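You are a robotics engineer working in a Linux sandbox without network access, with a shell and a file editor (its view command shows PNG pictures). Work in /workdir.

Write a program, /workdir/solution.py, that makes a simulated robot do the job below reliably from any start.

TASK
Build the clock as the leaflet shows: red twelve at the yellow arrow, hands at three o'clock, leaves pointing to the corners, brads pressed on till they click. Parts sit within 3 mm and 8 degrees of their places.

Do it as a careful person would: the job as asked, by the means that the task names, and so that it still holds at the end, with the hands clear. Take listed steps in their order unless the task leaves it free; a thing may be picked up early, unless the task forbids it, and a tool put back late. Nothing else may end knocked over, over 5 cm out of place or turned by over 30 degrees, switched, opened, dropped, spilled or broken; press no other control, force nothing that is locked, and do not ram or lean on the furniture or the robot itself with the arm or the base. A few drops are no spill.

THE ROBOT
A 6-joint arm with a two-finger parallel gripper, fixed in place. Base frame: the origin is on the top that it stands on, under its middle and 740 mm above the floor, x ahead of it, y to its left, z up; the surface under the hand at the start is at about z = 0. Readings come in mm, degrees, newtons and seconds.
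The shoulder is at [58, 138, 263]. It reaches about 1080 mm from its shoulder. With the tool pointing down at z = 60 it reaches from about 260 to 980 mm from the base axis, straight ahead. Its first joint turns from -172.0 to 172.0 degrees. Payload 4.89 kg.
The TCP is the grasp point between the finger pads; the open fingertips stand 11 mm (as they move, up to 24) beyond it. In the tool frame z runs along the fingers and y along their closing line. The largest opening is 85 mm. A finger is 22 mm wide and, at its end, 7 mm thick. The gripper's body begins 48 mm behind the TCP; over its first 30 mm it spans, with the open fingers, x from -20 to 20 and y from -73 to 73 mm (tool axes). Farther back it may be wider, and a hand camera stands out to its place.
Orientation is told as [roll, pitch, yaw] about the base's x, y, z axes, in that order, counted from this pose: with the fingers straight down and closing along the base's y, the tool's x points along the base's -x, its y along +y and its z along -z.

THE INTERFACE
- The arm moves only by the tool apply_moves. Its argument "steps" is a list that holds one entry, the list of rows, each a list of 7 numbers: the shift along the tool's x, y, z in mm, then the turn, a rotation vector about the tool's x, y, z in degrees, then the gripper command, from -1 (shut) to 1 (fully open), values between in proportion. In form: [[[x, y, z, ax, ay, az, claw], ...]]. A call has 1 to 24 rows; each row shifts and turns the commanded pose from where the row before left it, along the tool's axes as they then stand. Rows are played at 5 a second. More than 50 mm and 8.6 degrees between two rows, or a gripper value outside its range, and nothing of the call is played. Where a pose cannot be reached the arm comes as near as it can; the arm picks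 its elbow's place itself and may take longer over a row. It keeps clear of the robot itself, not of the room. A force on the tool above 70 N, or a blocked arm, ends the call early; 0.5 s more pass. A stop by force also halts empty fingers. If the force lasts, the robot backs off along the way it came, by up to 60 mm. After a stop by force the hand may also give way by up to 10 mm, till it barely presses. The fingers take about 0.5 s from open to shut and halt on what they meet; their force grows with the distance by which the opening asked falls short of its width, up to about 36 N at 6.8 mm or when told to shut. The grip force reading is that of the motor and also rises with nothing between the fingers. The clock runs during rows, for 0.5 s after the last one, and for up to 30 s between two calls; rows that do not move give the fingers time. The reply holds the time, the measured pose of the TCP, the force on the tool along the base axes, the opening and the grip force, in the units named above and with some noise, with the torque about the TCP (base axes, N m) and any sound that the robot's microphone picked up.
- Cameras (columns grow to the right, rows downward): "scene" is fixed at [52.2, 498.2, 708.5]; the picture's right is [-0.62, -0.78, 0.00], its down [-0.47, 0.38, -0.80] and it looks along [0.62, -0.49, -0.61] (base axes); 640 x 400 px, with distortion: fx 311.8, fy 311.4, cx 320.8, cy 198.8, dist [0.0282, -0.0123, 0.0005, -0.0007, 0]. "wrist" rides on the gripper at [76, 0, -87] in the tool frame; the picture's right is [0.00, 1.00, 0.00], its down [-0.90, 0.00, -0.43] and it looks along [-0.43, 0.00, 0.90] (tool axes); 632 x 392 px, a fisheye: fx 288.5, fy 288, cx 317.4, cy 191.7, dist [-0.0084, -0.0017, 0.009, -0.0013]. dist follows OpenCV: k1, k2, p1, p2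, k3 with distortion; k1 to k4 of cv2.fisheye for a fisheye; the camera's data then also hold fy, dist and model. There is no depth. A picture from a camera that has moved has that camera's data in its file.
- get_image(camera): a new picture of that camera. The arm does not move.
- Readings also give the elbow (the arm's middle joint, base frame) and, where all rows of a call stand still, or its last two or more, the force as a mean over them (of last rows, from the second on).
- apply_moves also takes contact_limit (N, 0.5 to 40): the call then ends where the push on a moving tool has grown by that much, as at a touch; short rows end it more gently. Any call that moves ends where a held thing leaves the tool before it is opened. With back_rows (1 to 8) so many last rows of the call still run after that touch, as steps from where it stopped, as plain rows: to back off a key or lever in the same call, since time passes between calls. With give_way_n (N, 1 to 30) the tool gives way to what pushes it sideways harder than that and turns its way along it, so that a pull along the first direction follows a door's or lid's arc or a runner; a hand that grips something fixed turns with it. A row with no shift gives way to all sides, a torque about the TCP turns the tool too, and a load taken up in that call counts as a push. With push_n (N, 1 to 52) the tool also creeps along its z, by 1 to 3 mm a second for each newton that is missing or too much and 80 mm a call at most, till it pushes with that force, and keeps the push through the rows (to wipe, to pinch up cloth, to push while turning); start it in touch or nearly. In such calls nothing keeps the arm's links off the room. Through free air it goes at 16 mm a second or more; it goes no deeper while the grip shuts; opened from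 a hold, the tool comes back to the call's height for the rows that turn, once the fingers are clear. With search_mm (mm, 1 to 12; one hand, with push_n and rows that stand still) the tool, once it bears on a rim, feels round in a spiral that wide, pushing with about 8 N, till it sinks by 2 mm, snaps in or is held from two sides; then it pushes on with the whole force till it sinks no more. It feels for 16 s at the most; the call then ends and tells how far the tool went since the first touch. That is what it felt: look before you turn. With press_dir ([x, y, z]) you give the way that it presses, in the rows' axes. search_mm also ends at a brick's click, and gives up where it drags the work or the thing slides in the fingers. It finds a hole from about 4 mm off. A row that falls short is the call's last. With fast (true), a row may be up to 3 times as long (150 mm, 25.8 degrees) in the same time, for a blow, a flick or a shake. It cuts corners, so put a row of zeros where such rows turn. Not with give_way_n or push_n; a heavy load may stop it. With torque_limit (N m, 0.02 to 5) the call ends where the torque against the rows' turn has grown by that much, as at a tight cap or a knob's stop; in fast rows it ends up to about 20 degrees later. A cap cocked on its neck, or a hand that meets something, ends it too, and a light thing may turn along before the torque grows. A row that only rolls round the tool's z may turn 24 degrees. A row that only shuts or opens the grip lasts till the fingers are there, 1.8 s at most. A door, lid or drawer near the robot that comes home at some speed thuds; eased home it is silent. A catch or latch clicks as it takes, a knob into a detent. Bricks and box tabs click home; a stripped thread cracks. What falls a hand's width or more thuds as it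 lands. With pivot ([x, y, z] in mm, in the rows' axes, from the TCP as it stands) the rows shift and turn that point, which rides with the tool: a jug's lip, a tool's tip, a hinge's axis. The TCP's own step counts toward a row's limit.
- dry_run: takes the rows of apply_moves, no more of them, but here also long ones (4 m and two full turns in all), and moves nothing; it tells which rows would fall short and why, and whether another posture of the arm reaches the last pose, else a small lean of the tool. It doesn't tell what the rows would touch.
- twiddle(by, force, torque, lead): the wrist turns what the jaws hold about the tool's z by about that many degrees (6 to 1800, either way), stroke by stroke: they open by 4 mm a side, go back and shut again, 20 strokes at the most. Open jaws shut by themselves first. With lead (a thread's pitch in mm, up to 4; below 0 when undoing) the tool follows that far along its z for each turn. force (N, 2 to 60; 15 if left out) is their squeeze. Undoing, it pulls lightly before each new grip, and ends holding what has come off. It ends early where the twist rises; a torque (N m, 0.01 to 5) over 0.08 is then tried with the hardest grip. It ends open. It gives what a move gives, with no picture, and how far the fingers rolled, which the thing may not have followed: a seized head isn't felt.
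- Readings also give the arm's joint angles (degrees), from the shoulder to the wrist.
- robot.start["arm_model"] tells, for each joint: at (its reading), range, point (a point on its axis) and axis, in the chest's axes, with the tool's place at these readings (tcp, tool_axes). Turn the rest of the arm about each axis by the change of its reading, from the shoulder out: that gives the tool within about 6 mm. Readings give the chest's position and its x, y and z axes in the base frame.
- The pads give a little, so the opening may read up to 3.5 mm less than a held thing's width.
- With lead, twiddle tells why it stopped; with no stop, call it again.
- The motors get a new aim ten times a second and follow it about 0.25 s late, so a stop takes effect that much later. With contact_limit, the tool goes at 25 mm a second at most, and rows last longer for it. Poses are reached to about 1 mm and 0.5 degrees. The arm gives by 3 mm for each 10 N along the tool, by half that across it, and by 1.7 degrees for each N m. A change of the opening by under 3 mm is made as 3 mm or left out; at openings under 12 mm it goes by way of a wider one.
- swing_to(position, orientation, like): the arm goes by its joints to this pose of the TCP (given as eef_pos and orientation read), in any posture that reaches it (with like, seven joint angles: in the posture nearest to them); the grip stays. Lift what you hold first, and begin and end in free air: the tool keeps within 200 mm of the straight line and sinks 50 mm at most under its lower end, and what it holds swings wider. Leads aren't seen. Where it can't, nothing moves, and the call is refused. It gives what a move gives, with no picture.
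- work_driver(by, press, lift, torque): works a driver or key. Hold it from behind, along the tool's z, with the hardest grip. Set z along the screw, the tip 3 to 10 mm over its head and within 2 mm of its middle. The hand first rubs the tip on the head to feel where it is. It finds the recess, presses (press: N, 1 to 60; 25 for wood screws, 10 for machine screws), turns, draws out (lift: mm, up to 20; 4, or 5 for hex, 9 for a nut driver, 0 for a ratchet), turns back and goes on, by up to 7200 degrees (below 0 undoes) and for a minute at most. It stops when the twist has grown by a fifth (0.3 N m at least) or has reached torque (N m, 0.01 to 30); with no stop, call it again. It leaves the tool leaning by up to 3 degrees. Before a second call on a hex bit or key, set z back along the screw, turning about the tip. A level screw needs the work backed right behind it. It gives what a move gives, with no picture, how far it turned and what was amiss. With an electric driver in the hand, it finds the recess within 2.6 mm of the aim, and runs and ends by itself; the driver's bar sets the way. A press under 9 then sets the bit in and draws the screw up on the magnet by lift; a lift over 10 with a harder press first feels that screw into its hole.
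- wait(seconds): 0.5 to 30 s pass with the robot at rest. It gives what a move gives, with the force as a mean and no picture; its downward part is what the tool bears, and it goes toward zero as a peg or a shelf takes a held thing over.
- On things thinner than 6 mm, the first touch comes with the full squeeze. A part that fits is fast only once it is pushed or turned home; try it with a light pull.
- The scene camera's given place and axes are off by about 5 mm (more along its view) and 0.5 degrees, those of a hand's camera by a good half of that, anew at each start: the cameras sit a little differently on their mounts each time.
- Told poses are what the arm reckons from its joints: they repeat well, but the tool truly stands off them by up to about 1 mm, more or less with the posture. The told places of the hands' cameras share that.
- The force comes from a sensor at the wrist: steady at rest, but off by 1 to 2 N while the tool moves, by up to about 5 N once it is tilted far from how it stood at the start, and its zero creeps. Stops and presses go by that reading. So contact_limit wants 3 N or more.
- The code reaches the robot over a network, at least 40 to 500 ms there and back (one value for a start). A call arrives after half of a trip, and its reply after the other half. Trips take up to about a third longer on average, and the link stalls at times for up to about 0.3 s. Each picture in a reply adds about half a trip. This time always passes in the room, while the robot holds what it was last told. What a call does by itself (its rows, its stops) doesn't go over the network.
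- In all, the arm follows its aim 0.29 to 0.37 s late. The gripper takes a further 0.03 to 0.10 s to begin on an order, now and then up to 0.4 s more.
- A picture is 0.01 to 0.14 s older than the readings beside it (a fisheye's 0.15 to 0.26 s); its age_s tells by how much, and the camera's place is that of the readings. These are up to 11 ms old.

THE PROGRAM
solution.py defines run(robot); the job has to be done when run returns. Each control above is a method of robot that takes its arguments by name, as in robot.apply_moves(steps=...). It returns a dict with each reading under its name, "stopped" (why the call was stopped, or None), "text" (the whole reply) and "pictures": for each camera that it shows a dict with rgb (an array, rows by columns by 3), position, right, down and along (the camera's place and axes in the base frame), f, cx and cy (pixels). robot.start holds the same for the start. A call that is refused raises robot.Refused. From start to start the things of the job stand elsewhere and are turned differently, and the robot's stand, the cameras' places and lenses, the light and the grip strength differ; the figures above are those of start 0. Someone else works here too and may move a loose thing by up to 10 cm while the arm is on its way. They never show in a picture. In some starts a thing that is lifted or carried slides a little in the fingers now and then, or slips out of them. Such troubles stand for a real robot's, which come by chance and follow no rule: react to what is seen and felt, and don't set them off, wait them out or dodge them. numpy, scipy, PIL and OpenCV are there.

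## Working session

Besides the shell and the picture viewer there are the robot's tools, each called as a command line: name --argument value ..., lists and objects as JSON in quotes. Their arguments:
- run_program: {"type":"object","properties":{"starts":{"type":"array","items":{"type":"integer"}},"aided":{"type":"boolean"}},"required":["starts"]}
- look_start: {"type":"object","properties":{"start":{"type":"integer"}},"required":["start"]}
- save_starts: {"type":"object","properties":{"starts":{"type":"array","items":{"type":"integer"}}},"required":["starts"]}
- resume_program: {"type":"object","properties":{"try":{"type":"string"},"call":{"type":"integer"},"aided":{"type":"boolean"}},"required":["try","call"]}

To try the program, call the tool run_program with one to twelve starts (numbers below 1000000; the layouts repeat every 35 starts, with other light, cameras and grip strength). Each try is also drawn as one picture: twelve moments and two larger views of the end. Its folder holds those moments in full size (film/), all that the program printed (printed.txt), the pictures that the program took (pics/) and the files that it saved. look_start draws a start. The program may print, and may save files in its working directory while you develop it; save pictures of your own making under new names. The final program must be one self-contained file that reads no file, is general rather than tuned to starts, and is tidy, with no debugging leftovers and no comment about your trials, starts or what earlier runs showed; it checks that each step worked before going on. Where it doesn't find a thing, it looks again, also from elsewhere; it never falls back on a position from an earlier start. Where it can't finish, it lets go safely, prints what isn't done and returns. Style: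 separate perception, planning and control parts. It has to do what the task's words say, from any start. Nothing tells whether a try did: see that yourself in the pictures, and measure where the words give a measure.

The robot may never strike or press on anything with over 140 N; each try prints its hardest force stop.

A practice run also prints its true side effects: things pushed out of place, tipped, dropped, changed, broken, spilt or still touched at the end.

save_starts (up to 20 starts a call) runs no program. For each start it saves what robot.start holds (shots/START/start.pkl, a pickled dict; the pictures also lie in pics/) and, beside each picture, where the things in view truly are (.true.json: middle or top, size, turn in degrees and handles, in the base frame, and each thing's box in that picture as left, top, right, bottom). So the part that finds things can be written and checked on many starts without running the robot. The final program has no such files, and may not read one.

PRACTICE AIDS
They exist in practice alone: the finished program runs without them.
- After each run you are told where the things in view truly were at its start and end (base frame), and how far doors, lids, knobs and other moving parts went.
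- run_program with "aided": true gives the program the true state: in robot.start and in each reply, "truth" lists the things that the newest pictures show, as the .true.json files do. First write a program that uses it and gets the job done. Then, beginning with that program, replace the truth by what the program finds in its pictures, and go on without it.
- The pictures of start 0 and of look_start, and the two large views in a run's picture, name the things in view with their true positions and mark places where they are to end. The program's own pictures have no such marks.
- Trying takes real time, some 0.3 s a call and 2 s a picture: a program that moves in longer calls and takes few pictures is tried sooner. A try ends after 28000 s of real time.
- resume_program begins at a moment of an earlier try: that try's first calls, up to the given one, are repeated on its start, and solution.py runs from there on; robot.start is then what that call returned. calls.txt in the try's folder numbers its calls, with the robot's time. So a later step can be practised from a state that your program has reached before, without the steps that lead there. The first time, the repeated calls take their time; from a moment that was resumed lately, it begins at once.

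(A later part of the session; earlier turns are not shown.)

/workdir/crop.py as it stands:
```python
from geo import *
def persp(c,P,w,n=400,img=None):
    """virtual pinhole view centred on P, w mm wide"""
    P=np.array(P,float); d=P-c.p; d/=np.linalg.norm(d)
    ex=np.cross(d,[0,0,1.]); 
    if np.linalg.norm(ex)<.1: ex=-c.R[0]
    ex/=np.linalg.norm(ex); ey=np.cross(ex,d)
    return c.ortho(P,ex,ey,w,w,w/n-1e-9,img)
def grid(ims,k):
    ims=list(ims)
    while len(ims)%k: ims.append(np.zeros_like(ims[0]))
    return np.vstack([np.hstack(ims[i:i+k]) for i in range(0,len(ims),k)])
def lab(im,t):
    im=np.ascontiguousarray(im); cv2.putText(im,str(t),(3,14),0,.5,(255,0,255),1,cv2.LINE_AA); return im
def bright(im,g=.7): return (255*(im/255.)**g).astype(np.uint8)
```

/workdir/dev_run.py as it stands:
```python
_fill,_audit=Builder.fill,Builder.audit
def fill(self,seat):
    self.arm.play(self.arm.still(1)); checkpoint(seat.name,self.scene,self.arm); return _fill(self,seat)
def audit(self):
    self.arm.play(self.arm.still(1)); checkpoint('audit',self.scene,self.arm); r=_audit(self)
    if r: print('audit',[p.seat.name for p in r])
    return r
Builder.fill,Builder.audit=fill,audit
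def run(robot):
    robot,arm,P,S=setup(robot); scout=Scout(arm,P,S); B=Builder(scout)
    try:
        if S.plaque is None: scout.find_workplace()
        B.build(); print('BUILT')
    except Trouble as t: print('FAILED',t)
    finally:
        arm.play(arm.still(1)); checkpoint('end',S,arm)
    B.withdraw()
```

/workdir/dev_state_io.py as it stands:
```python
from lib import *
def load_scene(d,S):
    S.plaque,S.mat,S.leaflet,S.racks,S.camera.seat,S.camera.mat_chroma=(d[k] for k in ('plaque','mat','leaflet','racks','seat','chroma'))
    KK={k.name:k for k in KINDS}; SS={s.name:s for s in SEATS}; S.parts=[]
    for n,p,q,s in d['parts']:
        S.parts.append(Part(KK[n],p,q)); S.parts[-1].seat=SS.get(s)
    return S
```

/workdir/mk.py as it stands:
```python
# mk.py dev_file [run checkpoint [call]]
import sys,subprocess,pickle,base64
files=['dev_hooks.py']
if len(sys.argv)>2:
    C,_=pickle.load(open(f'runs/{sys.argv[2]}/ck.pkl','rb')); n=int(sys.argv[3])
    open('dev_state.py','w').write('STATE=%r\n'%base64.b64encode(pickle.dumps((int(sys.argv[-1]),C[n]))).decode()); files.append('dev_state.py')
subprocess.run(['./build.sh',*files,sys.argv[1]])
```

```bash
cd /workdir && cat src/c_parts.py src/k_arm.py src/m_scout.py src/b_hand.py
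```

```text
# ======================================================================================
# The kit: what its parts look like, where they are held and where they belong.
# A part's z runs along its bore or stem, from the face that it rests on when in place.
# ======================================================================================

# Log-chroma against the mat, its spread along and across the hue, and the log-lightness.
COLOURS = {
    "mat": ((0.0, 0.001), 0.045, 0.04, (-9, 9)),
    "white": ((0.07, 0.03), 0.045, 0.04, (-0.8, 9)),
    "silver": ((0.06, 0.01), 0.04, 0.05, (-1.0, 9)),
    "mirror": ((0.06, 0.01), 2.0, 2.0, (-9, 9)),
    "cream": ((0.10, 0.12), 0.09, 0.04, (-0.8, 9)),
    "black": ((0.06, 0.06), 0.35, 0.2, (-9, -0.8)),
    "wood": ((0.26, 0.32), 0.16, 0.06, (-9, 9)),
    "teal": ((-0.68, 0.0), 0.38, 0.14, (-9, 9)),
    "gold": ((0.28, 0.84), 0.36, 0.09, (-9, 9)),
    "orange": ((0.64, 0.59), 0.33, 0.1, (-9, 9)),
    "red": ((1.05, 0.1), 0.58, 0.2, (-9, 9)),
    "yellow": ((0.22, 0.95), 0.45, 0.13, (-9, 9)),
    "blue": ((-0.3, -0.37), 0.28, 0.13, (-9, 9)),
    "green": ((-0.37, 0.72), 0.48, 0.24, (-9, 9)),
}

BORE = 3.7
STEM = 14.0


def tube(inner, outer, bottom, top, sides=24):
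    return lathe([(inner, bottom), (outer, bottom), (outer, top), (inner, top), (inner, bottom)],
                 sides)


def rod(radius, bottom, top, sides=24, at=(0, 0, 0)):
    return lathe([(0, bottom), (radius, bottom), (radius, top), (0, top)], sides, at)


class Handle:
    """Where the jaws can take a part: closing along its y turned by any of the sides, round a point
    that lies the offset along that line. They bear on upright lines: (across, bottom, top).

    A handle that is taken endways closes along the part's z instead."""

    def __init__(self, width, lines, sides=range(0, 360, 15), offset=0.0, awkward=0.0, endways=False):
        self.width, self.offset, self.awkward = width, offset, awkward
        self.sides = spins(sides) @ pose(rotation=turn(X, 90 * endways))
        self.lines = [np.array([(across, offset, z) for z in np.arange(bottom + 0.25, top, 0.5)])
                      for across, bottom, top in lines]


class Kind:
    """A kind of part: the coloured pieces that one sees, and the solid that one can touch.

    slack is how far the part's true outline may stray from that of its pieces, lying_tilt its tilt
    when it lies loose, and spot the radius of the patch of colour by which it is first noticed."""

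    def __init__(self, name, pieces, handles, solid=None, middle=None, is_round=True, slack=0.3,
                 lying_tilt=0, is_soft=False, spot=None):
        self.name, self.handles, self.is_round, self.slack = name, handles, is_round, slack
        self.lying_tilt, self.is_soft, self.spot = lying_tilt, is_soft, spot
        self.colours = [colour for colour, _ in pieces]
        self.shape = Shape([triangles for _, triangles in pieces])
        self.solid = self.shape.triangles if solid is None else np.concatenate(solid)
        self.corners = np.unique(self.solid.reshape(-1, 3).round(2), axis=0)
        self.has_stem = self.corners[:, 2].min() < -1
        low, high = self.shape.vertices.min(axis=0), self.shape.vertices.max(axis=0)
        self.middle = (low + high) / 2 if middle is None else np.array(middle, float)
        self.radius = np.linalg.norm(self.shape.vertices - self.middle, axis=1).max()

    def squeezes(self, width):
        """The openings to ask for in turn, to hold the part where it is this wide: a soft one gently."""
        if not self.is_soft:
            return [(width - 8) * (width > 22)]
        return width * np.array([0.91, 0.84, 0.765] if width > 30 else [0.68])


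def gear(colour, inner, root, tip):
    pieces = [tube(inner, root, 0, 3.8, 36), lathe([(tip, 0), (tip, 3.8)], 36), tube(BORE, 7.8, 0, 12)]
    return Kind(f"{colour} gear", [(colour, piece) for piece in pieces],
                [Handle(16, [(0, 4, 12)]), Handle(2 * tip, [(0, 0, 4)], awkward=6)],
                [rod(tip, 0, 4), rod(8, 0, 12)], slack=0.4, spot=tip - 1.5)


def clock_hand(name, length, half_width, widest_at):
    outline = [(2.25, 6), (half_width, widest_at), (0, length), (-half_width, widest_at),
               (-2.25, 6)]
    blade_in_sight = Handle(14, [(0, 0, 9)], (255, 270, 285))
    return Kind(name, [("black", tube(BORE, 6.85, 0, 8.7)), ("black", prism(outline, 0.5, 2.2))],
                [blade_in_sight, Handle(14, [(0, 0, 9)], awkward=2)], middle=(0, 0, 4.5),
                is_round=False, spot=7)


def stem():
    return lathe([(0, -STEM), (1.5, -STEM), (3, 3 - STEM), (3, 0.5)], 12)


def flower(colour):
    head = lathe([(0, 6.2), (8.5, 6.2), (17.8, 10.7), (17.8, 11.7), (16, 15.2), (2.5, 19.5),
                  (0, 19.5)], 21)
    return Kind(f"{colour} flower",
                [(colour, head), ("green", stem()), ("green", rod(6, 0.5, 6.2, 16))],
                [Handle(35, [(0, 6, 18)])], [stem(), rod(6, 0, 6, 12), rod(17.5, 6, 18)],
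                (0, 0, 8), slack=1.0, lying_tilt=54)


def sprig():
    def blade(direction, length, half_width, heights):
        along = np.array([0.2, 0.4, 0.6, 0.8, 1, 0.8, 0.6, 0.4, 0.2])
        across = np.array([0.45, 0.66, 1, 0.85, 0, -0.85, -1, -0.66, -0.45])
        arch = np.polyval(np.polyfit((0.2, 0.6, 1), heights, 2), along)
        corners = np.stack([half_width * across, length * along, arch], axis=1)
        return "green", sheet(corners) @ turn(Z, direction).T

    def span(side):
        """The grip from the back of the hub to the rim of the fan."""
        across, along, _ = turn(Z, -side) @ fan
        return Handle(along + 26, [(0, 0, 9.5), (across, 4, 12)], [side], (along + 6) / 2,
                      6 + (side / 40) ** 2)

    hub, fan = lathe([(0, 0), (8, 0), (8, 11), (0, 14)]), np.array([0, 19, 0])
    blades = [blade(-1.5, 36, 6.55, (7, 9, 7)), blade(31.5, 28, 7, (6, 7.5, 8)),
              blade(-34.5, 28, 7, (6, 7.5, 8))]
    return Kind("leaf sprig", [("green", hub), ("green", stem()), *blades],
                [Handle(16, [(0, 0, 13)]), *map(span, (-42, -28, -14, 14, 28, 42)),
                 Handle(2 * STEM, [(0, -2, 2)], (0, 180), awkward=8, endways=True),
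                 Handle(6, [(0, -11, -2)], awkward=8),
                 Handle(3, [(0, -27, -19)], [0], 8.5, awkward=12, endways=True)],
                [stem(), rod(8, 0, 14), rod(17, 7, 10, at=fan)], (0, 9, 4), is_round=False, slack=0.6,
                lying_tilt=90, is_soft=True, spot=12)


RING = Kind("dial ring", [("cream", tube(43.5, 62, 0, 8, 72))],
            [Handle(20, [(0, 0, 8)], offset=52)])
TWELVE = (0, 53, 8)
BOBBIN = Kind("bobbin", [("wood", tube(BORE, 8, 0, 13))], [Handle(16, [(0, 0, 13)])])
TEAL_GEAR, GOLD_GEAR = gear("teal", 16.3, 20.7, 23.8), gear("gold", 20.2, 24.6, 27.7)
WHITE_GEAR, ORANGE_GEAR = gear("white", 12.1, 16.7, 19.8), gear("orange", 21.1, 25.5, 28.6)
HOUR_HAND = clock_hand("hour hand", 34, 5.3, 23.5)
MINUTE_HAND = clock_hand("minute hand", 53, 3.7, 38)
BRAD = Kind("brad", [("silver", lathe([(0, 7.2), (8.1, 7.2), (7.6, 9.2), (6.4, 10.8), (4.2, 11.7), (0, 12)])),
                     ("mirror", tube(3.2, 8, 0, 7.2))], [Handle(16, [(0, 0, 8)])])
BLUE_FLOWER, RED_FLOWER, YELLOW_FLOWER = flower("blue"), flower("red"), flower("yellow")
SPRIG = sprig()
# The most striking kinds come first, so that duller ones are not sought where they lie.
KINDS = [RING, ORANGE_GEAR, GOLD_GEAR, TEAL_GEAR, BLUE_FLOWER, RED_FLOWER, YELLOW_FLOWER, SPRIG,
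         WHITE_GEAR, MINUTE_HAND, HOUR_HAND, BOBBIN, BRAD]

# The plaque's frame lies in the middle of its face, y toward the yellow arrow.
PLAQUE_HALF, PLAQUE_THICKNESS = (130, 95), 20
BOSS_RADIUS, BOSS_HEIGHT = 43, 6
POSTS = {"teal": (-95.4, -58.0, 18), "gold": (-97.3, 52.2, 18), "white": (-55.1, 69.1, 31),
         "orange": (-88.4, -3.0, 31), "arbor": (0, 0, 34.5)}
EYELETS = [(60, 67.6), (98, 27), (98, -27), (60, -67.6), (108, 74.6), (108, -74.6)]


def rectangle(half, height=0):
    return [(sx * half[0], sy * half[1], height) for sx, sy in ((-1, -1), (1, -1), (1, 1), (-1, 1))]


def post(x, y, height):
    return lathe([(3, 0), (3, height - 2), (1.6, height), (0, height)], 12, (x, y, 0))


BOARD = box((*np.negative(PLAQUE_HALF), -PLAQUE_THICKNESS), (*PLAQUE_HALF, 0))
PLAQUE = Shape([BOARD, lathe([(BOSS_RADIUS, BOSS_HEIGHT), (0, BOSS_HEIGHT)], 64),
                sheet([(0, 66, 0.1), (9, 87, 0.1), (-9, 87, 0.1)]),
                *(lathe([(6.25, 0.1), (3.5, 0.1)], 16, (x, y, 0)) for x, y in EYELETS),
                *(post(*place) for place in POSTS.values())], spacing=3)
PLAQUE_SOLID = [BOARD, rod(BOSS_RADIUS, 0, BOSS_HEIGHT + 1, 48),
                *(post(*place) for place in POSTS.values())]
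ARROW = (0, 80, 0)


class Seat:
    """A part's place on the plaque; entry is how far above it the part first engages."""

    def __init__(self, name, kind, place, height, entry, yaw=None):
        self.name, self.kind, self.entry, self.any_turn = name, kind, entry, yaw is None
        self.pose = pose((*place[:2], height), turn(Z, yaw or 0))


def on_post(name, kind, post_name, height, yaw=None):
    return Seat(name, kind, POSTS[post_name], height, POSTS[post_name][2] - height, yaw)


# The seats in the leaflet's order.
SEATS = [
    Seat("dial ring", RING, (0, 0), 0, BOSS_HEIGHT + 3, yaw=0),
    on_post("bobbin for the white gear", BOBBIN, "white", 0),
    on_post("bobbin for the orange gear", BOBBIN, "orange", 0),
    on_post("teal gear", TEAL_GEAR, "teal", 0),
    on_post("gold gear", GOLD_GEAR, "gold", 0),
    on_post("white gear", WHITE_GEAR, "white", 13),
    on_post("orange gear", ORANGE_GEAR, "orange", 13),
    on_post("hour hand", HOUR_HAND, "arbor", 10, yaw=-90),
    on_post("minute hand", MINUTE_HAND, "arbor", 19, yaw=0),
    on_post("brad of the teal gear", BRAD, "teal", 13),
    on_post("brad of the gold gear", BRAD, "gold", 13),
    on_post("brad of the white gear", BRAD, "white", 26),
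    on_post("brad of the orange gear", BRAD, "orange", 26),
    on_post("brad of the hands", BRAD, "arbor", 29.5),
    Seat("blue flower", BLUE_FLOWER, EYELETS[0], 0, STEM),
    Seat("upper red flower", RED_FLOWER, EYELETS[1], 0, STEM),
    Seat("yellow flower", YELLOW_FLOWER, EYELETS[2], 0, STEM),
    Seat("lower red flower", RED_FLOWER, EYELETS[3], 0, STEM),
    Seat("upper leaves", SPRIG, EYELETS[4], 0, STEM, yaw=-47),
    Seat("lower leaves", SPRIG, EYELETS[5], 0, STEM, yaw=-133),
]
FREE_SWING = 105    # how far a sprig can be turned in its eyelet before it meets a flower
# The seats that are looked at once more at the end, in groups that lie close together.
AUDITS = [[SEATS[k] for k in group] for group in ((0, 7, 8), (14, 15, 18), (16, 17, 19))]

# The workplace: a mat, two wooden racks on it, and the leaflet leaning at its far edge.
MAT_HALF, MAT_TOP = (420, 170), 8.0
MAT = Shape([sheet(rectangle(MAT_HALF))], spacing=6)
RACK_HALVES, RACK_HEIGHT = [(125, 20), (55, 20)], 18.0
RACKS = [Shape([sheet(rectangle(half))], spacing=3) for half in RACK_HALVES]
LEAFLET_HALF, LEAFLET_LEAN = (210.5, 151), 29
LEAFLET = Shape([(sheet(rectangle(LEAFLET_HALF)) + (0, LEAFLET_HALF[1], 0))
                 @ turn(X, 90 - LEAFLET_LEAN).T + 6 * Z], spacing=6)


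def rack_solid(half):
    return box((-half[0], -half[1], -RACK_HEIGHT), (*half, 0))
# ======================================================================================
# Control: moving the arm and the jaws.
# ======================================================================================

class Arm:
    """Plays lists of tool poses on the robot and keeps its latest readings."""

    ROWS_PER_CALL = 24
    STEP, TURN = 44.0, 7.6
    GRAIN = np.array([1, 1, 1, 0.5, 0.5, 0.5])    # the arm moves by whole multiples of these

    def __init__(self, robot):
        self.robot = robot
        self.reply, self.clicks = robot.start, 0
        self.claw = float(np.clip(2 * robot.start["opening"] / WIDEST - 1, -1, 1))

    @property
    def tool(self):
        rotation = Rotation.from_euler("xyz", self.reply["orientation"], degrees=True)
        return pose(self.reply["eef_pos"], rotation.as_matrix() @ TOOL_DOWN)

    @property
    def opening(self):
        return self.reply["opening"]

    @property
    def force(self):
        return np.array(self.reply["force"])

    def holds(self, width):
        """Whether the jaws press on something that is at least this wide."""
        return self.opening > width and self.reply["finger_force"] > 0.8

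    @property
    def stopped(self):
        return bool(self.reply["stopped"]) or any("out of reach" in key for key in self.reply)

    @property
    def jolted(self):
        """Whether the robot stopped for a thing that has only stirred in the jaws."""
        return "left the tool" in self.reply["text"] and self.holds(2)

    def row(self, start, goal):
        change = np.hstack([apply(invert(start), goal[:3, 3]), turn_between(start, goal)])
        return (change / self.GRAIN).round() * self.GRAIN

    def subdivided(self, poses, step):
        """The way from the present pose through these, in steps that fit into one row each."""
        way = []
        for start, goal in zip([self.tool, *poses], poses):
            count = int(max(distance(start, goal) / step,
                            np.linalg.norm(turn_between(start, goal)) / self.TURN)) + 1
            way += [blend(start, goal, k / count) for k in range(1, count + 1)]
        return way

    def rows(self, way):
        rows, last = [], self.tool
        for goal in way:
            row = self.row(last, goal)
            rows.append([*row.tolist(), self.claw])
            last = last @ nudged(np.eye(4), row)
        return rows

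    def still(self, count):
        return [[0.0] * 6 + [self.claw]] * count

    def play(self, rows, **options):
        """Plays the rows; False if the robot stopped on the way."""
        for k in range(0, len(rows), self.ROWS_PER_CALL):
            self.reply = self.robot.apply_moves(steps=[rows[k:k + self.ROWS_PER_CALL]], **options)
            self.clicks += any(sound in str(self.reply.get("heard")) for sound in ("snap", "click"))
            if self.stopped:
                return False
        return True

    def can_follow(self, poses):
        """Whether the robot itself finds all of these poses in reach, one after the other."""
        poses = poses[::-(len(poses) // self.ROWS_PER_CALL + 1)][::-1]
        rows = [[*self.row(a, b).tolist(), self.claw] for a, b in zip([self.tool, *poses], poses)]
        return "would fall short" not in self.robot.dry_run(steps=[rows])

    def move(self, poses, step=STEP, rest=2, **options):
        """Moves through the poses; False if the robot is stopped on the way by more than a jolt."""
        for _ in range(8):
            way = self.subdivided(poses, step)
            if self.play(self.rows(way) + self.still(rest), **options):
                return True
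            if not self.jolted:
                break
            gone = np.argmin([distance(self.tool, T) + np.linalg.norm(turn_between(self.tool, T))
                              for T in way])
            poses = way[min(gone + 1, len(way) - 1):]
        return False

    def reach(self, goal, step=STEP, **options):
        """Moves straight to the goal, and then by what is still amiss."""
        for _ in range(3):
            if not self.move([goal], step, 1, **options):
                return False
            if (np.abs(apply(invert(self.tool), goal[:3, 3])) < 0.6).all():
                break
        return True

    def lift(self, height):
        return self.move([shifted(self.tool, height * Z)], 12, 0)

    def feel_to(self, goal, step=2.5, force=4):
        """Moves slowly to the goal; True if the tool touches something on the way."""
        return not self.move([goal], step, 0, contact_limit=force)

    def press(self, force):
        """Pushes straight down with this force."""
        down = self.tool[:3, :3].T @ -Z
        self.play(self.still(6), push_n=force, press_dir=down.tolist())

    def set_opening(self, opening):
        self.claw = float(np.clip(2 * opening / WIDEST - 1, -1, 1))
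        self.play(self.still(4))

    def squeeze(self, openings):
        """Shuts the jaws to one opening after the other, and a step more if they press on nothing."""
        for opening in openings:
            self.set_opening(opening)
        if opening > 20 and not self.holds(0):
            self.set_opening(opening - 3)

    def picture(self, camera):
        reply = self.robot.get_image(camera="wrist")
        return View(camera, reply["pictures"]["wrist"], self.tool, self.opening)
# ======================================================================================
# Looking about: taking the hand camera where the scene needs it.
# ======================================================================================

class Trouble(Exception):
    """A step has not worked."""


class Scout:
    """Moves the hand about and keeps the scene up to date."""

    # Spots on and round the mat that are looked at, in a first and in a second round.
    SURVEYS = ([(x, -100) for x in (300, 120, -120, -330)]
               + [(x, 40) for x in (-420, -270, -120, 120, 270, 420)]
               + [(x, 185) for x in (420, 290, 150, 0, -150, -290, -420)],
               [(x, -200) for x in (-480, -320, -160, 0, 160, 320, 480)]
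               + [(x, -30) for x in (490, 350, 200, 0, -200, -350, -490)]
               + [(x, 120) for x in (-490, -350, -210, -70, 70, 210, 350, 490)]
               + [(x, 260) for x in (430, 280, -280, -430)])

    def __init__(self, arm, planner, scene):
        self.arm, self.planner, self.scene = arm, planner, scene

    def picture(self):
        return self.arm.picture(self.scene.camera)

    def travel(self, goal, space, gap=12, load=np.zeros((0, 3))):
        """Takes the tool to the goal by a free way; False if there is none or it is cut short."""
        ways = self.planner.routes(self.arm.tool, goal, space, self.arm.opening, gap, load)
        way = first(filter(self.arm.can_follow, itertools.islice(ways, 12)))
        return way is not None and self.arm.move(way)

    def set_opening(self, opening, space):
        """Opens or shuts the empty jaws, first rising clear of what they would sweep over."""
        low, high = sorted([opening, self.arm.opening])
        if high - low > 2:
            swept = np.vstack([pad_points(low, (high - low) / 2), hand_points(high)])
            lack = 6 - space.clearance(self.arm.tool[None], swept, 3)[0]
            if 0 < lack < 100:
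                self.arm.lift(lack + 1)
            self.arm.set_opening(opening)

    def look_at(self, target, reach, space, gap=14, wish=None, unlike=()):
        """A list with a picture of the target from about that far, or an empty one."""
        self.set_opening(WIDEST, space)
        places = self.planner.viewpoint(target, reach, space, self.arm.opening, gap, self.arm.tool,
                                        wish, unlike)
        for place in itertools.islice(places, 6):
            if self.travel(place, space, gap):
                return [self.picture()]
        return []

    def look_round(self, target, reach, gap=14):
        """Pictures of the target from two sides."""
        space = map_of(self.scene)
        views = self.look_at(target, reach, space, gap)
        return views + self.look_at(target, reach, space, gap, None, [target - v.eye for v in views])

    def overview(self):
        """Pictures of the whole table from high up."""
        self.arm.move([shifted(self.arm.tool, (335 - self.arm.tool[2, 3]) * Z)])
        base, space, views = self.planner.kinematics.points[0] * (1, 1, 0), map_of(self.scene), []
        for bearing in (30, -10, -50):
            if self.travel(tool_pose(base + turn(Z, bearing) @ X * 420 + 335 * Z, bearing), space):
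                views.append(self.picture())
        return views

    def find_workplace(self):
        """Finds the plaque and the mat, calibrates the camera on the plaque, and finds the parts."""
        scene, views = self.scene, self.overview()
        if not (scene.find_plaque(views) and scene.find_mat(views)):
            raise Trouble("the plaque and the mat are not to be seen")
        space, middle, close = map_of(scene), scene.plaque[:3, 3], []
        for yaw, back, tilt in ((-120, 87, 0), (-90, 122, 25), (-40, 122, 0), (0, 122, 30),
                                (40, 87, 0), (90, 122, 25), (120, 87, 0)):
            yaw += heading(middle)
            direction = turn(Z, yaw) @ turn(Y, -tilt) @ -Z
            if self.travel(tool_pose(middle - back * direction, yaw, direction), space, 25):
                close.append(self.picture())
        if not scene.calibrate(close):
            raise Trouble("the camera could not be calibrated on the plaque")
        views = self.survey(self.SURVEYS[0])
        scene.find_racks(views + close)
        self.gather(views)

    def survey(self, spots):
        space, mat = map_of(self.scene), self.scene.mat
        return [view for spot in spots for view in self.look_at(
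            apply(mat, (*spot, 2)), 235, space, 30, -Z + 0.15 * mat[:3, 1])]

    def gather(self, views):
        """Finds the missing parts in the pictures, and takes a closer look at doubtful ones."""
        scene = self.scene
        for part in scene.find_parts(scene.missing(), views):
            if part.kind in scene.missing() and not claimed(part.middle, scene.parts):
                scene.parts.append(part)
                self.inspect(part)

    def inspect(self, part, reach=8):
        """Measures a part afresh from two sides; if it isn't there, it is struck off the scene."""
        views = self.look_round(part.middle, 135 + part.kind.radius / 2)
        seen = self.scene.refit(part, views, reach)
        found = seen is not None and seen.quality > LIKELY
        if found:
            part.pose, part.quality, part.close_views = seen.pose, seen.quality, views
        else:
            self.scene.parts.remove(part)
        return found

    def review(self, part):
        """Finds a part again that may have rolled or been pushed a little way."""
        if not self.inspect(part, 18):
            self.search_near(part.middle)

    def find_plaque_again(self):
        self.scene.find_plaque(self.overview())

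    def search_near(self, point):
        """Looks for missing parts round a point."""
        self.gather(self.look_round(np.array([*point[:2], MAT_TOP]), 230, 35))

    def look_into(self, seat):
        """Looks whether a missing part has dropped into its seat."""
        part = Part(seat.kind, self.scene.plaque @ seat.pose, 0)
        views = self.look_round(part.middle, 135 + part.kind.radius / 2)
        part = self.scene.on_seat(part, seat, views)
        if part.quality > SURE:
            part.close_views = views
            self.scene.parts.append(part)

    def find(self, seat):
        """A loose part for the seat, measured well enough to plan a grasp, or None.

        One that is in the seat's way comes first, and one that has given trouble last."""
        scene, kind, surveys = self.scene, seat.kind, list(self.SURVEYS)
        place = (scene.plaque @ seat.pose)[:3, 3]
        while True:
            loose = [part for part in scene.parts if part.kind is kind and part.seat is None]
            if loose:
                part = min(loose, key=lambda part: (
                    not part.covers(place, 20), part.troubles // 2,
                    -scene.floor_at(part.middle)[0], part.tilt))
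                if part.close_views or (part.tilt < 0.1 and kind is not SPRIG) or self.inspect(part):
                    return part
                self.search_near(part.middle)
            elif surveys:
                self.gather(self.survey(surveys.pop(0)))
                if surveys and all(part.kind is not kind or part.seat for part in scene.parts):
                    self.look_into(seat)
            else:
                return None
# ======================================================================================
# The robot's hand and stand.
# ======================================================================================

WIDEST = 85.0
CAMERA_PLACE = np.array([76.0, 0.0, -87.0])
HAND_BODY = [((-20, -73, -95), (20, 73, -48)), ((-56, -42, -160), (42, 42, -88)),
             ((42, -20, -125), (100, 20, -78))]
STAND_PLATE = np.array([(-112, -220, 70), (152, 152, 101)])


def fingertip(opening):
    """How far the fingertips stand beyond the TCP."""
    return np.interp(opening, [0, 15, 30, 43, 60, 72, 85], [24, 24.2, 23.3, 21.8, 18.8, 15.6, 11])


def both_sides(low, high):
    return [(low, high), ((low[0], -high[1], low[2]), (high[0], -low[1], high[2]))]


def finger_links(opening):
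    half, tip = opening / 2, fingertip(opening)
    return (both_sides((-14, half, tip - 58), (14, half + 28, tip - 38))
            + both_sides((-20, half, tip - 75), (20, min(73, half + 48), tip - 52)))


def hand_boxes(opening):
    """What the hand covers in its own camera's picture."""
    half, tip = opening / 2, fingertip(opening)
    return (both_sides((-11.5, half - 0.5, tip - 38), (11.5, half + 9, tip + 0.8))
            + both_sides((-20, half - 2, -90), (20, half + 42, tip - 33))
            + [((-22, -40, -100), (24, 40, -46))])


def hand_triangles(opening):
    return np.concatenate([box(*part) for part in hand_boxes(opening)])


def stand_triangles():
    """The plate that the arm stands on, its shoulder and the camera mast."""
    return np.concatenate([box(STAND_PLATE[0] * (1, 1, 0), STAND_PLATE[1]),
                           lathe([(70, 0), (70, 330), (0, 330)], at=(60, 0, 0)),
                           lathe([(52, 0), (52, 900), (0, 900)], at=(-100, -165, 0))])
```

```bash
cd /workdir && python3 mk.py dev_run.py 040_start13 568 && cat sl.py && cat t6.py
```

```text
import sys,re
for r in sys.argv[1:]:
    out=''
    for l in open(f'runs/{r}/log.txt'):
        w=l.split()
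        if l.startswith('=='): out+='\n'+' '.join(w[1:-2])+': '
        elif ' take ' in l:
            m=re.search(r'\] ([\d.]+) w ([\d.]+) [\d.]+ tilt ([\d.]+) ([\d.]+).* short ([\d.]+)',l); out+='| T%.0f w%.0f %.0f>%.0f s%.0f '%tuple(map(float,m.groups()))
        elif ' grip ' in l and w[1]=='grip': out+='g%s/%s '%(w[2],w[3])
        elif ' after ' in l: out+='['+l.split('T:')[-1].strip().replace('  ',' ').replace('yaw','y').replace('tilt ','t').replace('[','').replace(']','')+'] '
        elif ' height ' in l: out+='h%s '%w[2]
        elif 'set down' in l: out+='down '
        elif 'turned' in l: out+='turned '
        elif ' shove ' in l: out+='shove '
        elif 'left the tool' in l: out+='(left) '
        elif 'out of reach' in l: out+='(reach) '
        elif not l.startswith(' '): out+='<'+l.strip().split(': ')[-1][:40]+'> '
    print(r,out)
import glob,re
for f in sorted(glob.glob('runs/03[01]*/log.txt')+glob.glob('runs/04*/log.txt')):
    L=open(f).read().split('\n'); name=''
    for i,l in enumerate(L):
        m=re.search(r' take (\w+ ?\w*) \[',l)
        if m: name=m[1]
        m=re.search(r'in hand ([\d.]+) ([\d.]+) \[(.*?)\] \S+ \[(.*?)\]',l)
        if m:
            a=[float(x) for x in m[3].split()]; b=[float(x) for x in m[4].split()]
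            if (abs(a[0])>1.2 or b[2]<-2.5) and 'leaf' not in name:
                print(f.split('/')[1],name,m[1],m[2],a[0],b[0],b[2],'|',L[i-1].split('T:')[-1][:18],'|',[x.split()[2] for x in L[i+1:i+7] if ' height ' in x])
```

resume_program --try "040_start13" --call 568 --aided true

```text
start 13: the program ran to its end; ended at 1689 s after 260 calls; force stops 0; side effects: none; picture: runs/043_start13/film.png
truly, at the start (base frame, mm): clock plaque middle [442.0, 53.0, 35.0], turned -135.0 degrees; cream dial ring middle [283.0, -120.0, 12.0], turned -95.0 degrees; short hour hand middle [565.0, 218.0, 13.0], turned -45.0 degrees; long minute hand middle [632.0, 285.0, 12.0], turned -45.0 degrees; gold gear middle [682.0, 95.0, 14.0], turned -135.0 degrees; teal gear middle [619.0, 159.0, 14.0], turned -135.0 degrees; orange gear middle [784.0, 119.0, 14.0], turned 170.0 degrees; white gear middle [834.0, 254.0, 14.0], turned 22.0 degrees; wooden bobbin middle [683.0, 284.0, 15.0], turned -19.0 degrees; red cast flower middle [385.0, -216.0, 28.0], turned -135.0 degrees; yellow cast flower middle [290.0, -381.0, 14.0], turned 50.0 degrees; red cast flower middle [349.0, -295.0, 24.0], turned 50.0 degrees; blue cast flower middle [435.0, -166.0, 28.0], turned -135.0 degrees; green leaf sprig middle [173.0, -193.0, 26.0], turned 135.0 degrees; green leaf sprig middle [181.0, -322.0, 12.0], turned -112.0 degrees; silver brad middle [584.0, 34.0, 14.0], turned 171.0 degrees
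truly, at the end (base frame, mm): clock plaque middle [442.0, 53.0, 35.0], turned -135.0 degrees; cream dial ring middle [443.0, 52.0, 32.0], turned -136.0 degrees; short hour hand middle [432.0, 44.0, 42.0], turned 133.0 degrees; long minute hand middle [552.0, 312.0, 13.0], turned 135.0 degrees; gold gear middle [548.0, 85.0, 34.0], turned -135.0 degrees; teal gear middle [468.0, 161.0, 34.0], turned -135.0 degrees; orange gear middle [502.0, 118.0, 47.0], turned 170.0 degrees; wooden bobbin middle [530.0, 43.0, 34.0], turned -82.0 degrees; white gear middle [530.0, 43.0, 47.0], turned -3.0 degrees; wooden bobbin middle [502.0, 118.0, 34.0], turned -23.0 degrees; red cast flower middle [385.0, -216.0, 28.0], turned -135.0 degrees; yellow cast flower middle [291.0, -382.0, 14.0], turned 50.0 degrees; red cast flower middle [349.0, -295.0, 24.0], turned 50.0 degrees; blue cast flower middle [435.0, -166.0, 28.0], turned -135.0 degrees; green leaf sprig middle [173.0, -193.0, 26.0], turned 135.0 degrees; green leaf sprig middle [181.0, -322.0, 12.0], turned -112.0 degrees
minute hand: there is no way to grip the part
FAILED the minute hand could not be put in place
```

```bash
cd /workdir && cut -c1-220 runs/043_start13/log.txt | head -150
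```

```text
== #569 minute hand t=1044 cpu=1
    576 take minute hand [642.51 214.07  17.01] 170.2 w 14 4.0 tilt 32.36 60.0 tip [1.7  6.35 0.6 ] short 0.0
    581 measure 1.24 [-0.    0.12  0.22] 0.69
    581 gap -1.32
    581 measured [0.08 0.4  0.24] [ 0.56  0.34 -0.23] T:[ 0.5 -0.5  0.7] yaw-0.2 tilt 170/170
    585 grip 13.6 21.6 [-0.94 -0.34  0.71]
    590 set down [603.2  259.83  57.69] 78.5
minute hand: there is no way to grip the part
    610 shove [620.02 301.13  33.5 ] [574.62 288.96  33.5 ] [584.3 291.6  34.5]
    620 take minute hand [569.7  282.15  16.82] 171.49 w 14 5.5 tilt 33.51 60.0 tip [-1.7   6.35  0.6 ] short 0.0
    625 measure 1.26 [0.22 0.16 0.53] 1.26
    625 gap -1.01
    625 measured [ 0.13 -0.29  0.61] [-0.57  0.79  0.79] T:[1.2 0.  0.5] yaw-0.0 tilt 170/171
    629 grip 13.1 21.6 [-0.78  0.13 -1.35]
    634 set down [615.03 249.58  55.51] 77.7
    648 shove [659.45 275.96  33.5 ] [618.74 252.46  33.5 ] [653.5 272.9  33.9]
    662 shove [651.66 271.53  33.5 ] [610.96 248.03  33.5 ] [649.3 270.6  33.9]
    676 shove [650.01 258.86  33.5 ] [603.01 258.86  33.5 ] [636.6 259.   34. ]
    690 shove [630.53 250.88  33.5 ] [589.83 274.38  33.5 ] [628.4 252.   33.8]
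    707 shove [623.97 254.96  33.5 ] [583.27 278.46  33.5 ] [617.9 258.1  33.7]
    725 shove [615.33 260.88  33.5 ] [574.62 284.38  33.5 ] [610.4 264.   33.6]
    753 shove [607.71 265.42  33.5 ] [567.01 288.92  33.5 ] [603.  268.1  34. ]
    767 shove [601.21 269.96  33.5 ] [560.51 293.46  33.5 ] [597.1 272.9  33.7]
    783 shove [591.23 269.59  33.5 ] [558.   302.82  33.5 ] [588.  272.6  33.7]
    799 shove [585.51 276.93  33.5 ] [552.28 310.16  33.5 ] [585.2 277.5  33.3]
    816 shove [584.18 278.46  33.5 ] [550.95 311.69  33.5 ] [582.6 281.2  33.5]
FAILED the minute hand could not be put in place
== #826 end t=1686 cpu=94
```

```bash
cd /workdir && cat src/i_grasps.py
```

```text
# ======================================================================================
# Planning: how to take a part so that it can be put where it belongs.
# ======================================================================================

def surface_points(triangles, spacing=1.5):
    count = int(np.linalg.norm(triangles - np.roll(triangles, 1, axis=1), axis=2).max() / spacing) + 2
    a, b = np.triu_indices(count + 1)
    shares = np.stack([a, b - a, count - b], axis=1) / count
    points = (shares @ triangles).reshape(-1, 3)
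    return points[np.unique((points / spacing).round(), axis=0, return_index=True)[1]]


def stem_hidden(kind, tools):
    """For tool poses in a part's frame, whether the part hides its own stem from the camera."""
    triangles = kind.shape.triangles
    return kind.has_stem & hidden_behind(triangles[triangles[..., 2].min(axis=1) > -1], -8 * Z,
                                         placed_by(tools, CAMERA_PLACE[None])[:, 0])


def twelve_hidden(kind, tools):
    """For tool poses in a part's frame, whether it is the ring with its twelve far from the camera."""
    return (kind is RING) & (np.sum((TWELVE - tools[:, :3, 3]) * tools[:, :3, 0], axis=1) < 25)


def bearing_cost(lines, across, depth, aside):
    """What it costs that pads which reach this deep cover only so much of the lines.

    They have to reach past a line, in the direction across it, or a round part is squeezed out."""
    cost, past = abs(aside) / 4 + 0.15 * max(0, 4 - depth), 2.6 * np.abs(across)
    for line in lines:
        length = 0.5 * len(line)
        covered = 0.5 * np.sum((line[:, 2] + past[2] < depth - 0.3)
                               & (np.abs(line[:, 0] - aside) + past[0] < 11))
        if covered < min(3.9, 0.6 * length) or depth > len(lines[0]) / 4 + 5:
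            return np.inf
        cost += 0.5 * max(0, min(0.85 * length, 9) - covered)
    return cost


@functools.lru_cache(None)
def grasps_of(kind):
    """Every way to hold a part: tool poses in the part's frame, their widths and their costs."""
    surface = surface_points(kind.solid)
    poses, widths, costs = [], [], []
    for handle in kind.handles:
        centre, sides = pose(np.concatenate(handle.lines).mean(axis=0)), handle.sides
        tip = fingertip(handle.width * (0.75 if kind.is_soft else 1))
        for pitch, flip in itertools.product(np.arange(-180, 180, 6.0), (0, 180)[:1 + bool(handle.offset)]):
            level = centre @ pose(rotation=turn(Y, pitch) @ turn(Z, flip) @ TOOL_DOWN)
            lines = [apply(invert(level), line) for line in handle.lines]
            tools = sides @ level @ pose((5 - tip) * Z)
            blind = 1.8 * (stem_hidden(kind, tools) | twelve_hidden(kind, tools))
            in_the_way = []
            for side in sides[:1] if kind.is_round else sides:
                points = apply(invert(side @ level), surface)
                out = np.abs(points[:, 1]) - handle.width / 2
                in_the_way.append(points[(out > (2 if kind.is_soft and handle.offset else 0.7)) & (out < 14)])
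            for depth, aside in itertools.product(np.arange(-1.5, 12.1, 1.0), (0, -4, 4, -7.5, 7.5)):
                cost = handle.awkward + bearing_cost(lines, level[0, :3], depth, aside)
                if np.isfinite(cost):
                    free = np.resize([not np.any((np.abs(points[:, 0] - aside) < 11.8)
                                                 & (points[:, 2] < depth + 1.2))
                                      for points in in_the_way], len(sides))
                    poses.append(sides[free] @ level @ pose((aside, 0, depth - tip)))
                    widths += [handle.width] * free.sum()
                    costs.append(cost + blind[free])
    return np.concatenate(poses).astype(np.float32), np.array(widths), np.concatenate(costs)


class Transfer:
    """A planned move of a part: the grasp in its frame, the jaws' width and the gap a side as they
    come, the part's pose at the goal, and how far above that the fingertips let it come."""

    def __init__(self, grasp, width, gap, goal, short):
        self.grasp, self.width, self.gap, self.goal, self.short = grasp, width, gap, goal, short


class Assembling:
    """The goal of putting a part into its seat, at best turned by askew from how it belongs, and
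    at most by the swing from that."""

    def __init__(self, seat, plaque, swing=0, askew=0):
        self.placed, self.kind = plaque @ seat.pose, seat.kind
        self.most_short = seat.entry - min(0.4 * seat.entry, 7)
        turns = askew + np.arange(-swing, swing + 1, 15)
        turns = np.arange(-165, 181, 15) if seat.any_turn else turns[np.abs(turns) <= FREE_SWING]
        self.turns = turns_about(self.placed[:3, 3], turns)
        self.costs = np.abs(turns - askew) / 30 * (not seat.any_turn)

    def aim(self, grasps):
        """For each grasp, the part's pose at the goal and what the tool's tilt there costs."""
        goals = np.tile(self.placed, (len(grasps), 1, 1))
        if self.kind is BOBBIN:
            goals[grasps[:, 2, 2] > 0] = self.placed @ pose(2 * BOBBIN.middle, turn(X, 180))
        return goals, tilt_costs(goals @ grasps)

    def turn_costs(self, goals):
        return self.costs


class Turning(Assembling):
    """The goal of turning a part round in its seat, held at the seat's axis."""

    def aim(self, grasps):
        goals, costs = super().aim(grasps)
        off_axis = np.abs(np.sum(grasps[:, :3, 1] * grasps[:, :3, 3], axis=1))
        return goals, np.where(off_axis < 1, costs, np.inf)


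class Resting:
    """The goal of setting a part down on a free spot, as nearly upright as it can lie.

    sides are the level directions from which a leaning hand can take it up again."""

    most_short = 7.0

    def __init__(self, kind, spot, sides):
        self.kind, self.spot, self.sides = kind, spot, sides
        self.turns = turns_about(spot, range(0, 360, 15))

    def aim(self, grasps):
        pitches = np.arange(-60, 61, 6.0)
        tools = np.array([turn(Y, pitch) @ TOOL_DOWN for pitch in pitches])
        rotations = tools @ grasps[:, None, :3, :3].transpose(0, 1, 3, 2)
        ups = rotations[..., 2, :]
        tilts = angle(np.abs(ups) if self.kind is BOBBIN else ups, Z)
        amiss = np.minimum(np.abs(tilts - self.kind.lying_tilt), 98) / 4.5
        falls_back = np.clip(tilts - 98, 0, 12)
        on_its_tip = 8 * np.maximum(0, -ups[..., 1]) * (not self.kind.is_round)
        costs = (pitches / 40) ** 2 + amiss + falls_back + on_its_tip
        goals = np.tile(np.eye(4), (len(grasps), 1, 1))
        goals[:, :3, :3] = rotations[np.arange(len(grasps)), costs.argmin(axis=1)]
        goals[:, :3, 3] = self.spot - goals[:, :3, :3] @ self.kind.middle
        goals[:, 2, 3] = self.spot[2] - np.min(goals[:, 2, :3] @ self.kind.corners.T, axis=1)
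        return goals, costs.min(axis=1)

    def turn_costs(self, goals):
        """What it costs that a lying part's top points to a side from which it can't be taken."""
        tops = (self.turns @ goals[:, None])[..., :3, 2] * (1, 1, 0)
        facing = np.max(unit(tops) @ self.sides.T, axis=-1, initial=0)
        return 4 * (facing < 0.98) * (np.linalg.norm(tops, axis=-1) > 0.5)


def tilt_costs(tools):
    tilts, rolls = angle(tools[:, :3, 2], -Z), np.abs(90 - angle(tools[:, :3, 1], Z))
    return np.where((tilts < 64) & (rolls < 30), (tilts / 32) ** 2 + (rolls / 12) ** 2, np.inf)


class GraspPlanner:
    """Searches the grasps of a part for the best one that works at both ends of its move."""

    APPROACH = 32.0
    RELEASE_GAP = 3.5
    SHOVE = 36.0
    # How the fingers may lean in a shove: along its way and across it.
    LEANS = ((0, 0), (0.4, 0), (0, 0.4), (0, -0.4), (-0.4, 0), (0, 1), (0, -1), (0, 1.6), (0, -1.6))
    # Gap a side, room round and room under the fingertips, and the cost of making do with that.
    ROOMS = ((5.5, 3, 1.8, 0), (5.5, 2, 0.9, 0.5), (4, 1, 0.9, 1.3), (2.5, 1, 0.4, 2.5))

    def __init__(self, planner):
        self.planner = planner

    def workable(self, tools, space, opening):
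        """Which poses the arm can come to along the fingers, and leave straight upward."""
        good = np.ones(len(tools), bool)
        for back, up in ((0, 0), (self.APPROACH, 0), (0, 30)):
            if good.any():
                there = tools[good] @ pose(-back * Z)
                there[:, 2, 3] += up
                good[good] = self.planner.arm_clear(there, space, opening)
        return good

    def rate_takes(self, tools, width, space):
        """The gap with which the fingertips fit round a part in each pose, and its cost."""
        gaps, costs = np.zeros(len(tools)), np.full(len(tools), np.inf)
        todo = np.flatnonzero(space.clearance(tools, pad_points(width, 2.5)[::7], 0) > 0)
        for gap, margin, above, cost in self.ROOMS:
            fits = space.clearance(tools[todo], pad_points(width, gap), margin) > above
            gaps[todo[fits]], costs[todo[fits]] = gap, cost
            todo = todo[~fits]
        return gaps, costs

    def shortfalls(self, tools, width, space):
        """How far above each pose the tool has to stay for its fingertips to open freely."""
        points = pad_points(width, self.RELEASE_GAP)
        tips = points[points[:, 2] > points[:, 2].max() - 8]
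        return np.maximum(0, 0.8 - space.clearance(tools, tips, 2))

    def transfers(self, part, goal, space):
        """Yields the transfers that work, about the best first, shunning grasps like failed ones."""
        grasps, widths, costs = grasps_of(part.kind)
        costs = costs + tilt_costs(part.pose @ grasps)
        for tool in part.failed:
            costs = costs + 3 * (np.einsum("nij,ij->n", (part.pose @ grasps)[:, :3, :3], tool[:3, :3]) > 2.8)
        index = np.flatnonzero(np.isfinite(costs))
        goals, goal_costs = goal.aim(grasps[index])
        keep = np.isfinite(goal_costs)
        index, goals, costs = index[keep], goals[keep], (costs[index] + goal_costs)[keep]
        grasps, widths, gaps = grasps[index].astype(float), widths[index], np.zeros(len(index))
        for width in set(widths):
            gaps[widths == width], extra = self.rate_takes(part.pose @ grasps[widths == width],
                                                           width, space)
            costs[widths == width] += extra
        order = np.argsort(costs)[:np.isfinite(costs).sum()]
        for chunk in np.array_split(order, len(order) // 400 + 1):
            takes = part.pose @ grasps[chunk]
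            shorts, totals = self.rate_leaves(goal, goals[chunk], grasps[chunk], widths[chunk], space)
            totals += (costs[chunk] + self.twist_costs(takes))[:, None]
            ranked = np.argsort(totals.min(axis=1))[:np.isfinite(totals.min(axis=1)).sum()]
            for batch in np.array_split(ranked, len(ranked) // 60 + 1):
                opening = np.max((widths + 2 * gaps)[chunk[batch]], initial=0)
                for k in batch[self.workable(takes[batch], space, opening)]:
                    n = chunk[k]
                    yield from self.best_leave(goal.turns @ goals[n], grasps[n], widths[n], gaps[n],
                                               shorts[k], totals[k], space)

    def deliveries(self, grasp, width, goal, space):
        """Yields the transfer, if there is one, that brings a part in the jaws to the goal."""
        goals = goal.aim(grasp[None])[0]
        shorts, costs = self.rate_leaves(goal, goals, grasp[None], np.array([width]), space)
        yield from self.best_leave(goal.turns @ goals[0], grasp, width, 0, shorts[0], costs[0], space)

    def rate_leaves(self, goal, goals, grasps, widths, space):
        """For each grasp and each turn of the goal, the shortfall there and the cost."""
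        leaves = goal.turns @ (goals @ grasps)[:, None]
        shorts = np.zeros(leaves.shape[:2])
        for width in set(widths):
            shorts[widths == width] = self.shortfalls(leaves[widths == width].reshape(-1, 4, 4), width,
                                                      space).reshape(-1, leaves.shape[1])
        costs = self.twist_costs(leaves) + goal.turn_costs(goals) + 0.25 * shorts
        return shorts, np.where(shorts < goal.most_short, costs, np.inf)

    def best_leave(self, goals, grasp, width, gap, shorts, costs, space):
        """A list with the transfer to the cheapest of these goals that works, or an empty one."""
        options = np.argsort(costs)[:np.isfinite(costs).sum()]
        tools = goals[options] @ grasp
        tools[:, 2, 3] += shorts[options]
        return [Transfer(grasp, width, gap, goals[k], shorts[k])
                for k in options[self.workable(tools, space, width + 2 * self.RELEASE_GAP)][:1]]

    def twist_costs(self, tools):
        """The cost of turning the last joint from the middle of its range, steep near its ends."""
        twists = np.abs(self.planner.kinematics.twists(tools))
        return (twists / 200) ** 2 + np.maximum(0, twists - 148) / 4

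    def spot_costs(self, spots, part, space):
        """How cramped and how unhandy for the arm these spots on the mat's level are for a part."""
        room = sum(0.5 * (space.at(spots, round(part.kind.radius) + extra) < spots[:, 2] + 1)
                   for extra in range(6, 70, 12))
        reach = np.linalg.norm((spots - self.planner.kinematics.points[0])[:, :2], axis=1)
        return ((reach - 540) / 190) ** 2 - room, room > 0

    def open_sides(self, spot, space):
        """The level directions from which a leaning hand comes at a spot with room to spare."""
        sides = spins(range(0, 360, 15))[:, :3, 0]
        tools = np.array([tool_pose(spot + 30 * (Z + side), heading(side), -Z - side) for side in sides])
        good = self.workable(tools, space, 55) & (self.twist_costs(tools) < 1)
        return sides[good & np.roll(good, 1) & np.roll(good, -1)]

    def resting_places(self, part, mat, space):
        """Yields a few goals on other free spots of the mat: roomy, handy for the arm, and near."""
        grid = np.array(list(itertools.product(range(-400, 401, 16), range(-150, 151, 15), [0])))
        spots = apply(mat, grid[(np.abs(grid[:, :2]) + part.kind.radius + 10 < MAT_HALF).all(axis=1)])
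        costs, free = self.spot_costs(spots, part, space)
        away = np.linalg.norm(spots - part.middle, axis=1)
        costs = np.where(free, costs + away / 300 + (away < 50), np.inf)
        for _ in range(3):
            spot = spots[costs.argmin()]
            if np.isfinite(costs.min()):
                yield Resting(part.kind, spot, self.open_sides(spot, space))
            costs[np.linalg.norm(spots - spot, axis=1) < 70] = np.inf

    def shoves(self, part, scene):
        """Yields the tool's first and last pose for pushing a part aside with the shut fingertips."""
        space, low, low_without = map_of(scene, part), map_of(scene, None, True), map_of(scene, part, True)
        corners = apply(part.pose, part.kind.corners)
        foot = np.array([*part.middle[:2], corners[:, 2].min()])
        ways = spins(range(0, 360, 15))[:, :3, 0]
        costs = self.spot_costs(foot + self.SHOVE * ways + MAT_TOP * Z, part, space)[0]
        costs += [np.mean(space.at(corners + self.SHOVE * way, 12) > 60) for way in ways]
        for way in ways[np.argsort(costs)]:
            steps = np.linspace(0.2, 1, 9)[:, None] * self.SHOVE * way
            if (low_without.at(corners + steps[:, None]) > corners[:, 2] + 2).any():
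                continue
            aside, rear = np.cross(Z, way), np.min((corners - foot) @ way)
            for (ahead, across), side, back in itertools.product(self.LEANS, (90, -90, 0, 180), (11, 18, 26)):
                start = tool_pose(foot + (rear - back) * way, heading(way) + side,
                                  ahead * way + across * aside - Z) @ pose(-fingertip(0) * Z)
                path = np.array([shifted(start, step) for step in np.linspace(0, steps[-1] + back * way, 12)])
                lack = 1.5 - min(low.clearance(path[:1], pad_points(0), 2)[0],
                                 low_without.clearance(path, pad_points(0), 2).min())
                path[:, 2, 3] += lack
                if (lack < max(7, np.ptp(corners[:, 2]) - 12) and self.workable(path[[0, -1]], space, 0).all()):
                    yield path[0], path[-1]
                    break
```

```bash
cd /workdir && cat data.py && ls runs/043_start13/ runs/043_start13/pics | head -60
```

```text
from lib import *
from crop import save,bright,grid,lab
import pickle,os,time
np.set_printoptions(suppress=True,linewidth=170,precision=2)
RUNS=['007_start5','007_start10','008_start0','008_start28','009_start56','009_start69','009_start46','009_start41','009_start50','009_start64']
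def load(r):
    o,M,T,st=pickle.load(open(f'runs/{r}/shots.pkl','rb')); cam=Camera()
    V={}
    for x in o: V.setdefault(x[0],[]).append(View(cam,*x[1:]))
    f=f'runs/{r}/cal.pkl'
    if not os.path.exists(f):
        plq=[t for t in T if t['name'].startswith('clock')][0]
        P0=pose([*plq['centre'][:2],28],turn(Z,plq['yaw']))
        def place(x,v): return invert(v.told@nudged(np.eye(4),x[6:12]))@nudged(P0,x[:6])
        x,sc=align(PLAQUE,V['cal'],place,[5,5,5,.2,.2,2,4,4,4,.5,.5,.5],(5,4,2.5,1.5,1,.5,.3,.3))
        print(r,x.round(2),round(sc,2)); cam.seat=nudged(np.eye(4),x[6:12]); P=nudged(P0,x[:6])
        pts=apply(P,np.array([(a,b,-20) for a in np.linspace(-150,150,20) for b in (-115,115)]))
        ch=np.median(np.concatenate([sampled(v.layer('chroma'),v.project(pts[v.shows(pts)])[None])[0] for v in V['cal']]),0)[:2]
        pickle.dump((cam.seat,ch,P),open(f,'wb'))
    cam.seat,cam.mat_chroma,P=pickle.load(open(f,'rb'))
    return V,M,T,P
def crop(v,P,w,n=300,draw=(),layer=None):
    P=np.array(P,float); e=v.eye; d=unit(P-e); ex=np.cross(d,Z); ex=unit(ex if np.linalg.norm(ex)>.05 else -v.pose[:3,0]); ey=np.cross(ex,d)
    a=(np.arange(n)+.5)/n*w-w/2; G=P+a[None,:,None]*ex-a[:,None,None]*ey
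    src=v.rgb if layer is None else np.dstack([(255*v.layer(l)).astype(np.uint8) for l in (layer*3)[:3]])
    im=bright(cv2.remap(src,v.project(G).astype(np.float32),None,cv2.INTER_CUBIC)).copy()
    for sh,T in draw:
        sh=getattr(sh,'shape',sh) if not isinstance(sh,np.ndarray) else sh
        Q=apply(T,sh.points[sh.visible_edges(apply(invert(T),e))[0]]) if hasattr(sh,'points') else apply(T,sh)
        Q=e+(Q-e)*(((P-e)@d)/((Q-e)@d))[:,None]-P
        for q in Q: cv2.circle(im,(int((q@ex/w+.5)*n*8-4),int((-q@ey/w+.5)*n*8-4)),7,(255,0,255),-1,cv2.LINE_AA,3)
    return im
def kind_of(name):
    return {'cream':RING,'short':HOUR_HAND,'long':MINUTE_HAND,'gold':GOLD_GEAR,'teal':TEAL_GEAR,'orange':ORANGE_GEAR,'white':WHITE_GEAR,'wooden':BOBBIN,'red':RED_FLOWER,'yellow':YELLOW_FLOWER,'blue':BLUE_FLOWER,'green':SPRIG}.get(name.split()[0])
def scene(r):
    V,M,T,P=load(r); S=Scene(); S.camera=V['cal'][0].camera
    S.plaque,S.mat,S.leaflet,S.racks,pp=pickle.load(open(f'runs/{r}/scene.pkl','rb'))
    KK={k.name:k for k in globals().values() if isinstance(k,Kind)}
    S.parts=[Part(KK[n],p,q) for n,p,q in pp]; return V,M,T,S
def nearest(vs,h,n=3): return sorted([v for v in vs if v.shows(h)[0]],key=lambda v:np.linalg.norm(v.eye-h))[:n]
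import json,glob
from dev_state_io import load_scene
def run_data(r,ck=None):
    """scene at checkpoint ck (default last) and views by call number"""
    C,L=pickle.load(open(f'runs/{r}/ck.pkl','rb')); S=load_scene(C[ck or max(C)],Scene()); V={}
    files=sorted(f for f in glob.glob(f'runs/{r}/pics/*_wrist.png') if not f.endswith('/000_wrist.png'))
    files.sort(key=lambda f:int(os.path.basename(f).split('_')[0]))
    class Lazy(dict):
        def __missing__(self,n):
            k=[x[0] for x in L].index(n); f=files[k]; p=json.load(open(f[:-3]+'json')); p['rgb']=cv2.imread(f)[...,::-1].copy()
            self[n]=View(S.camera,p,L[k][1],L[k][2]); return self[n]
    V=Lazy(); V.numbers=[x[0] for x in L]; V.C=C; return S,V
runs/043_start13/:
calls.txt
ck.pkl
film
film.png
log.txt
pics
printed.txt
solution.py

runs/043_start13/pics:
628_wrist.json
628_wrist.png
632_wrist.json
632_wrist.png
637_wrist.json
637_wrist.png
653_wrist.json
653_wrist.png
656_wrist.json
656_wrist.png
659_wrist.json
659_wrist.png
662_wrist.json
662_wrist.png
674_wrist.json
674_wrist.png
678_wrist.json
678_wrist.png
683_wrist.json
683_wrist.png
698_wrist.json
698_wrist.png
702_wrist.json
702_wrist.png
713_wrist.json
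713_wrist.png
716_wrist.json
716_wrist.png
727_wrist.json
727_wrist.png
731_wrist.json
731_wrist.png
742_wrist.json
742_wrist.png
745_wrist.json
745_wrist.png
756_wrist.json
756_wrist.png
761_wrist.json
761_wrist.png
774_wrist.json
774_wrist.png
778_wrist.json
778_wrist.png
793_wrist.json
793_wrist.png
796_wrist.json
796_wrist.png
805_wrist.json
```

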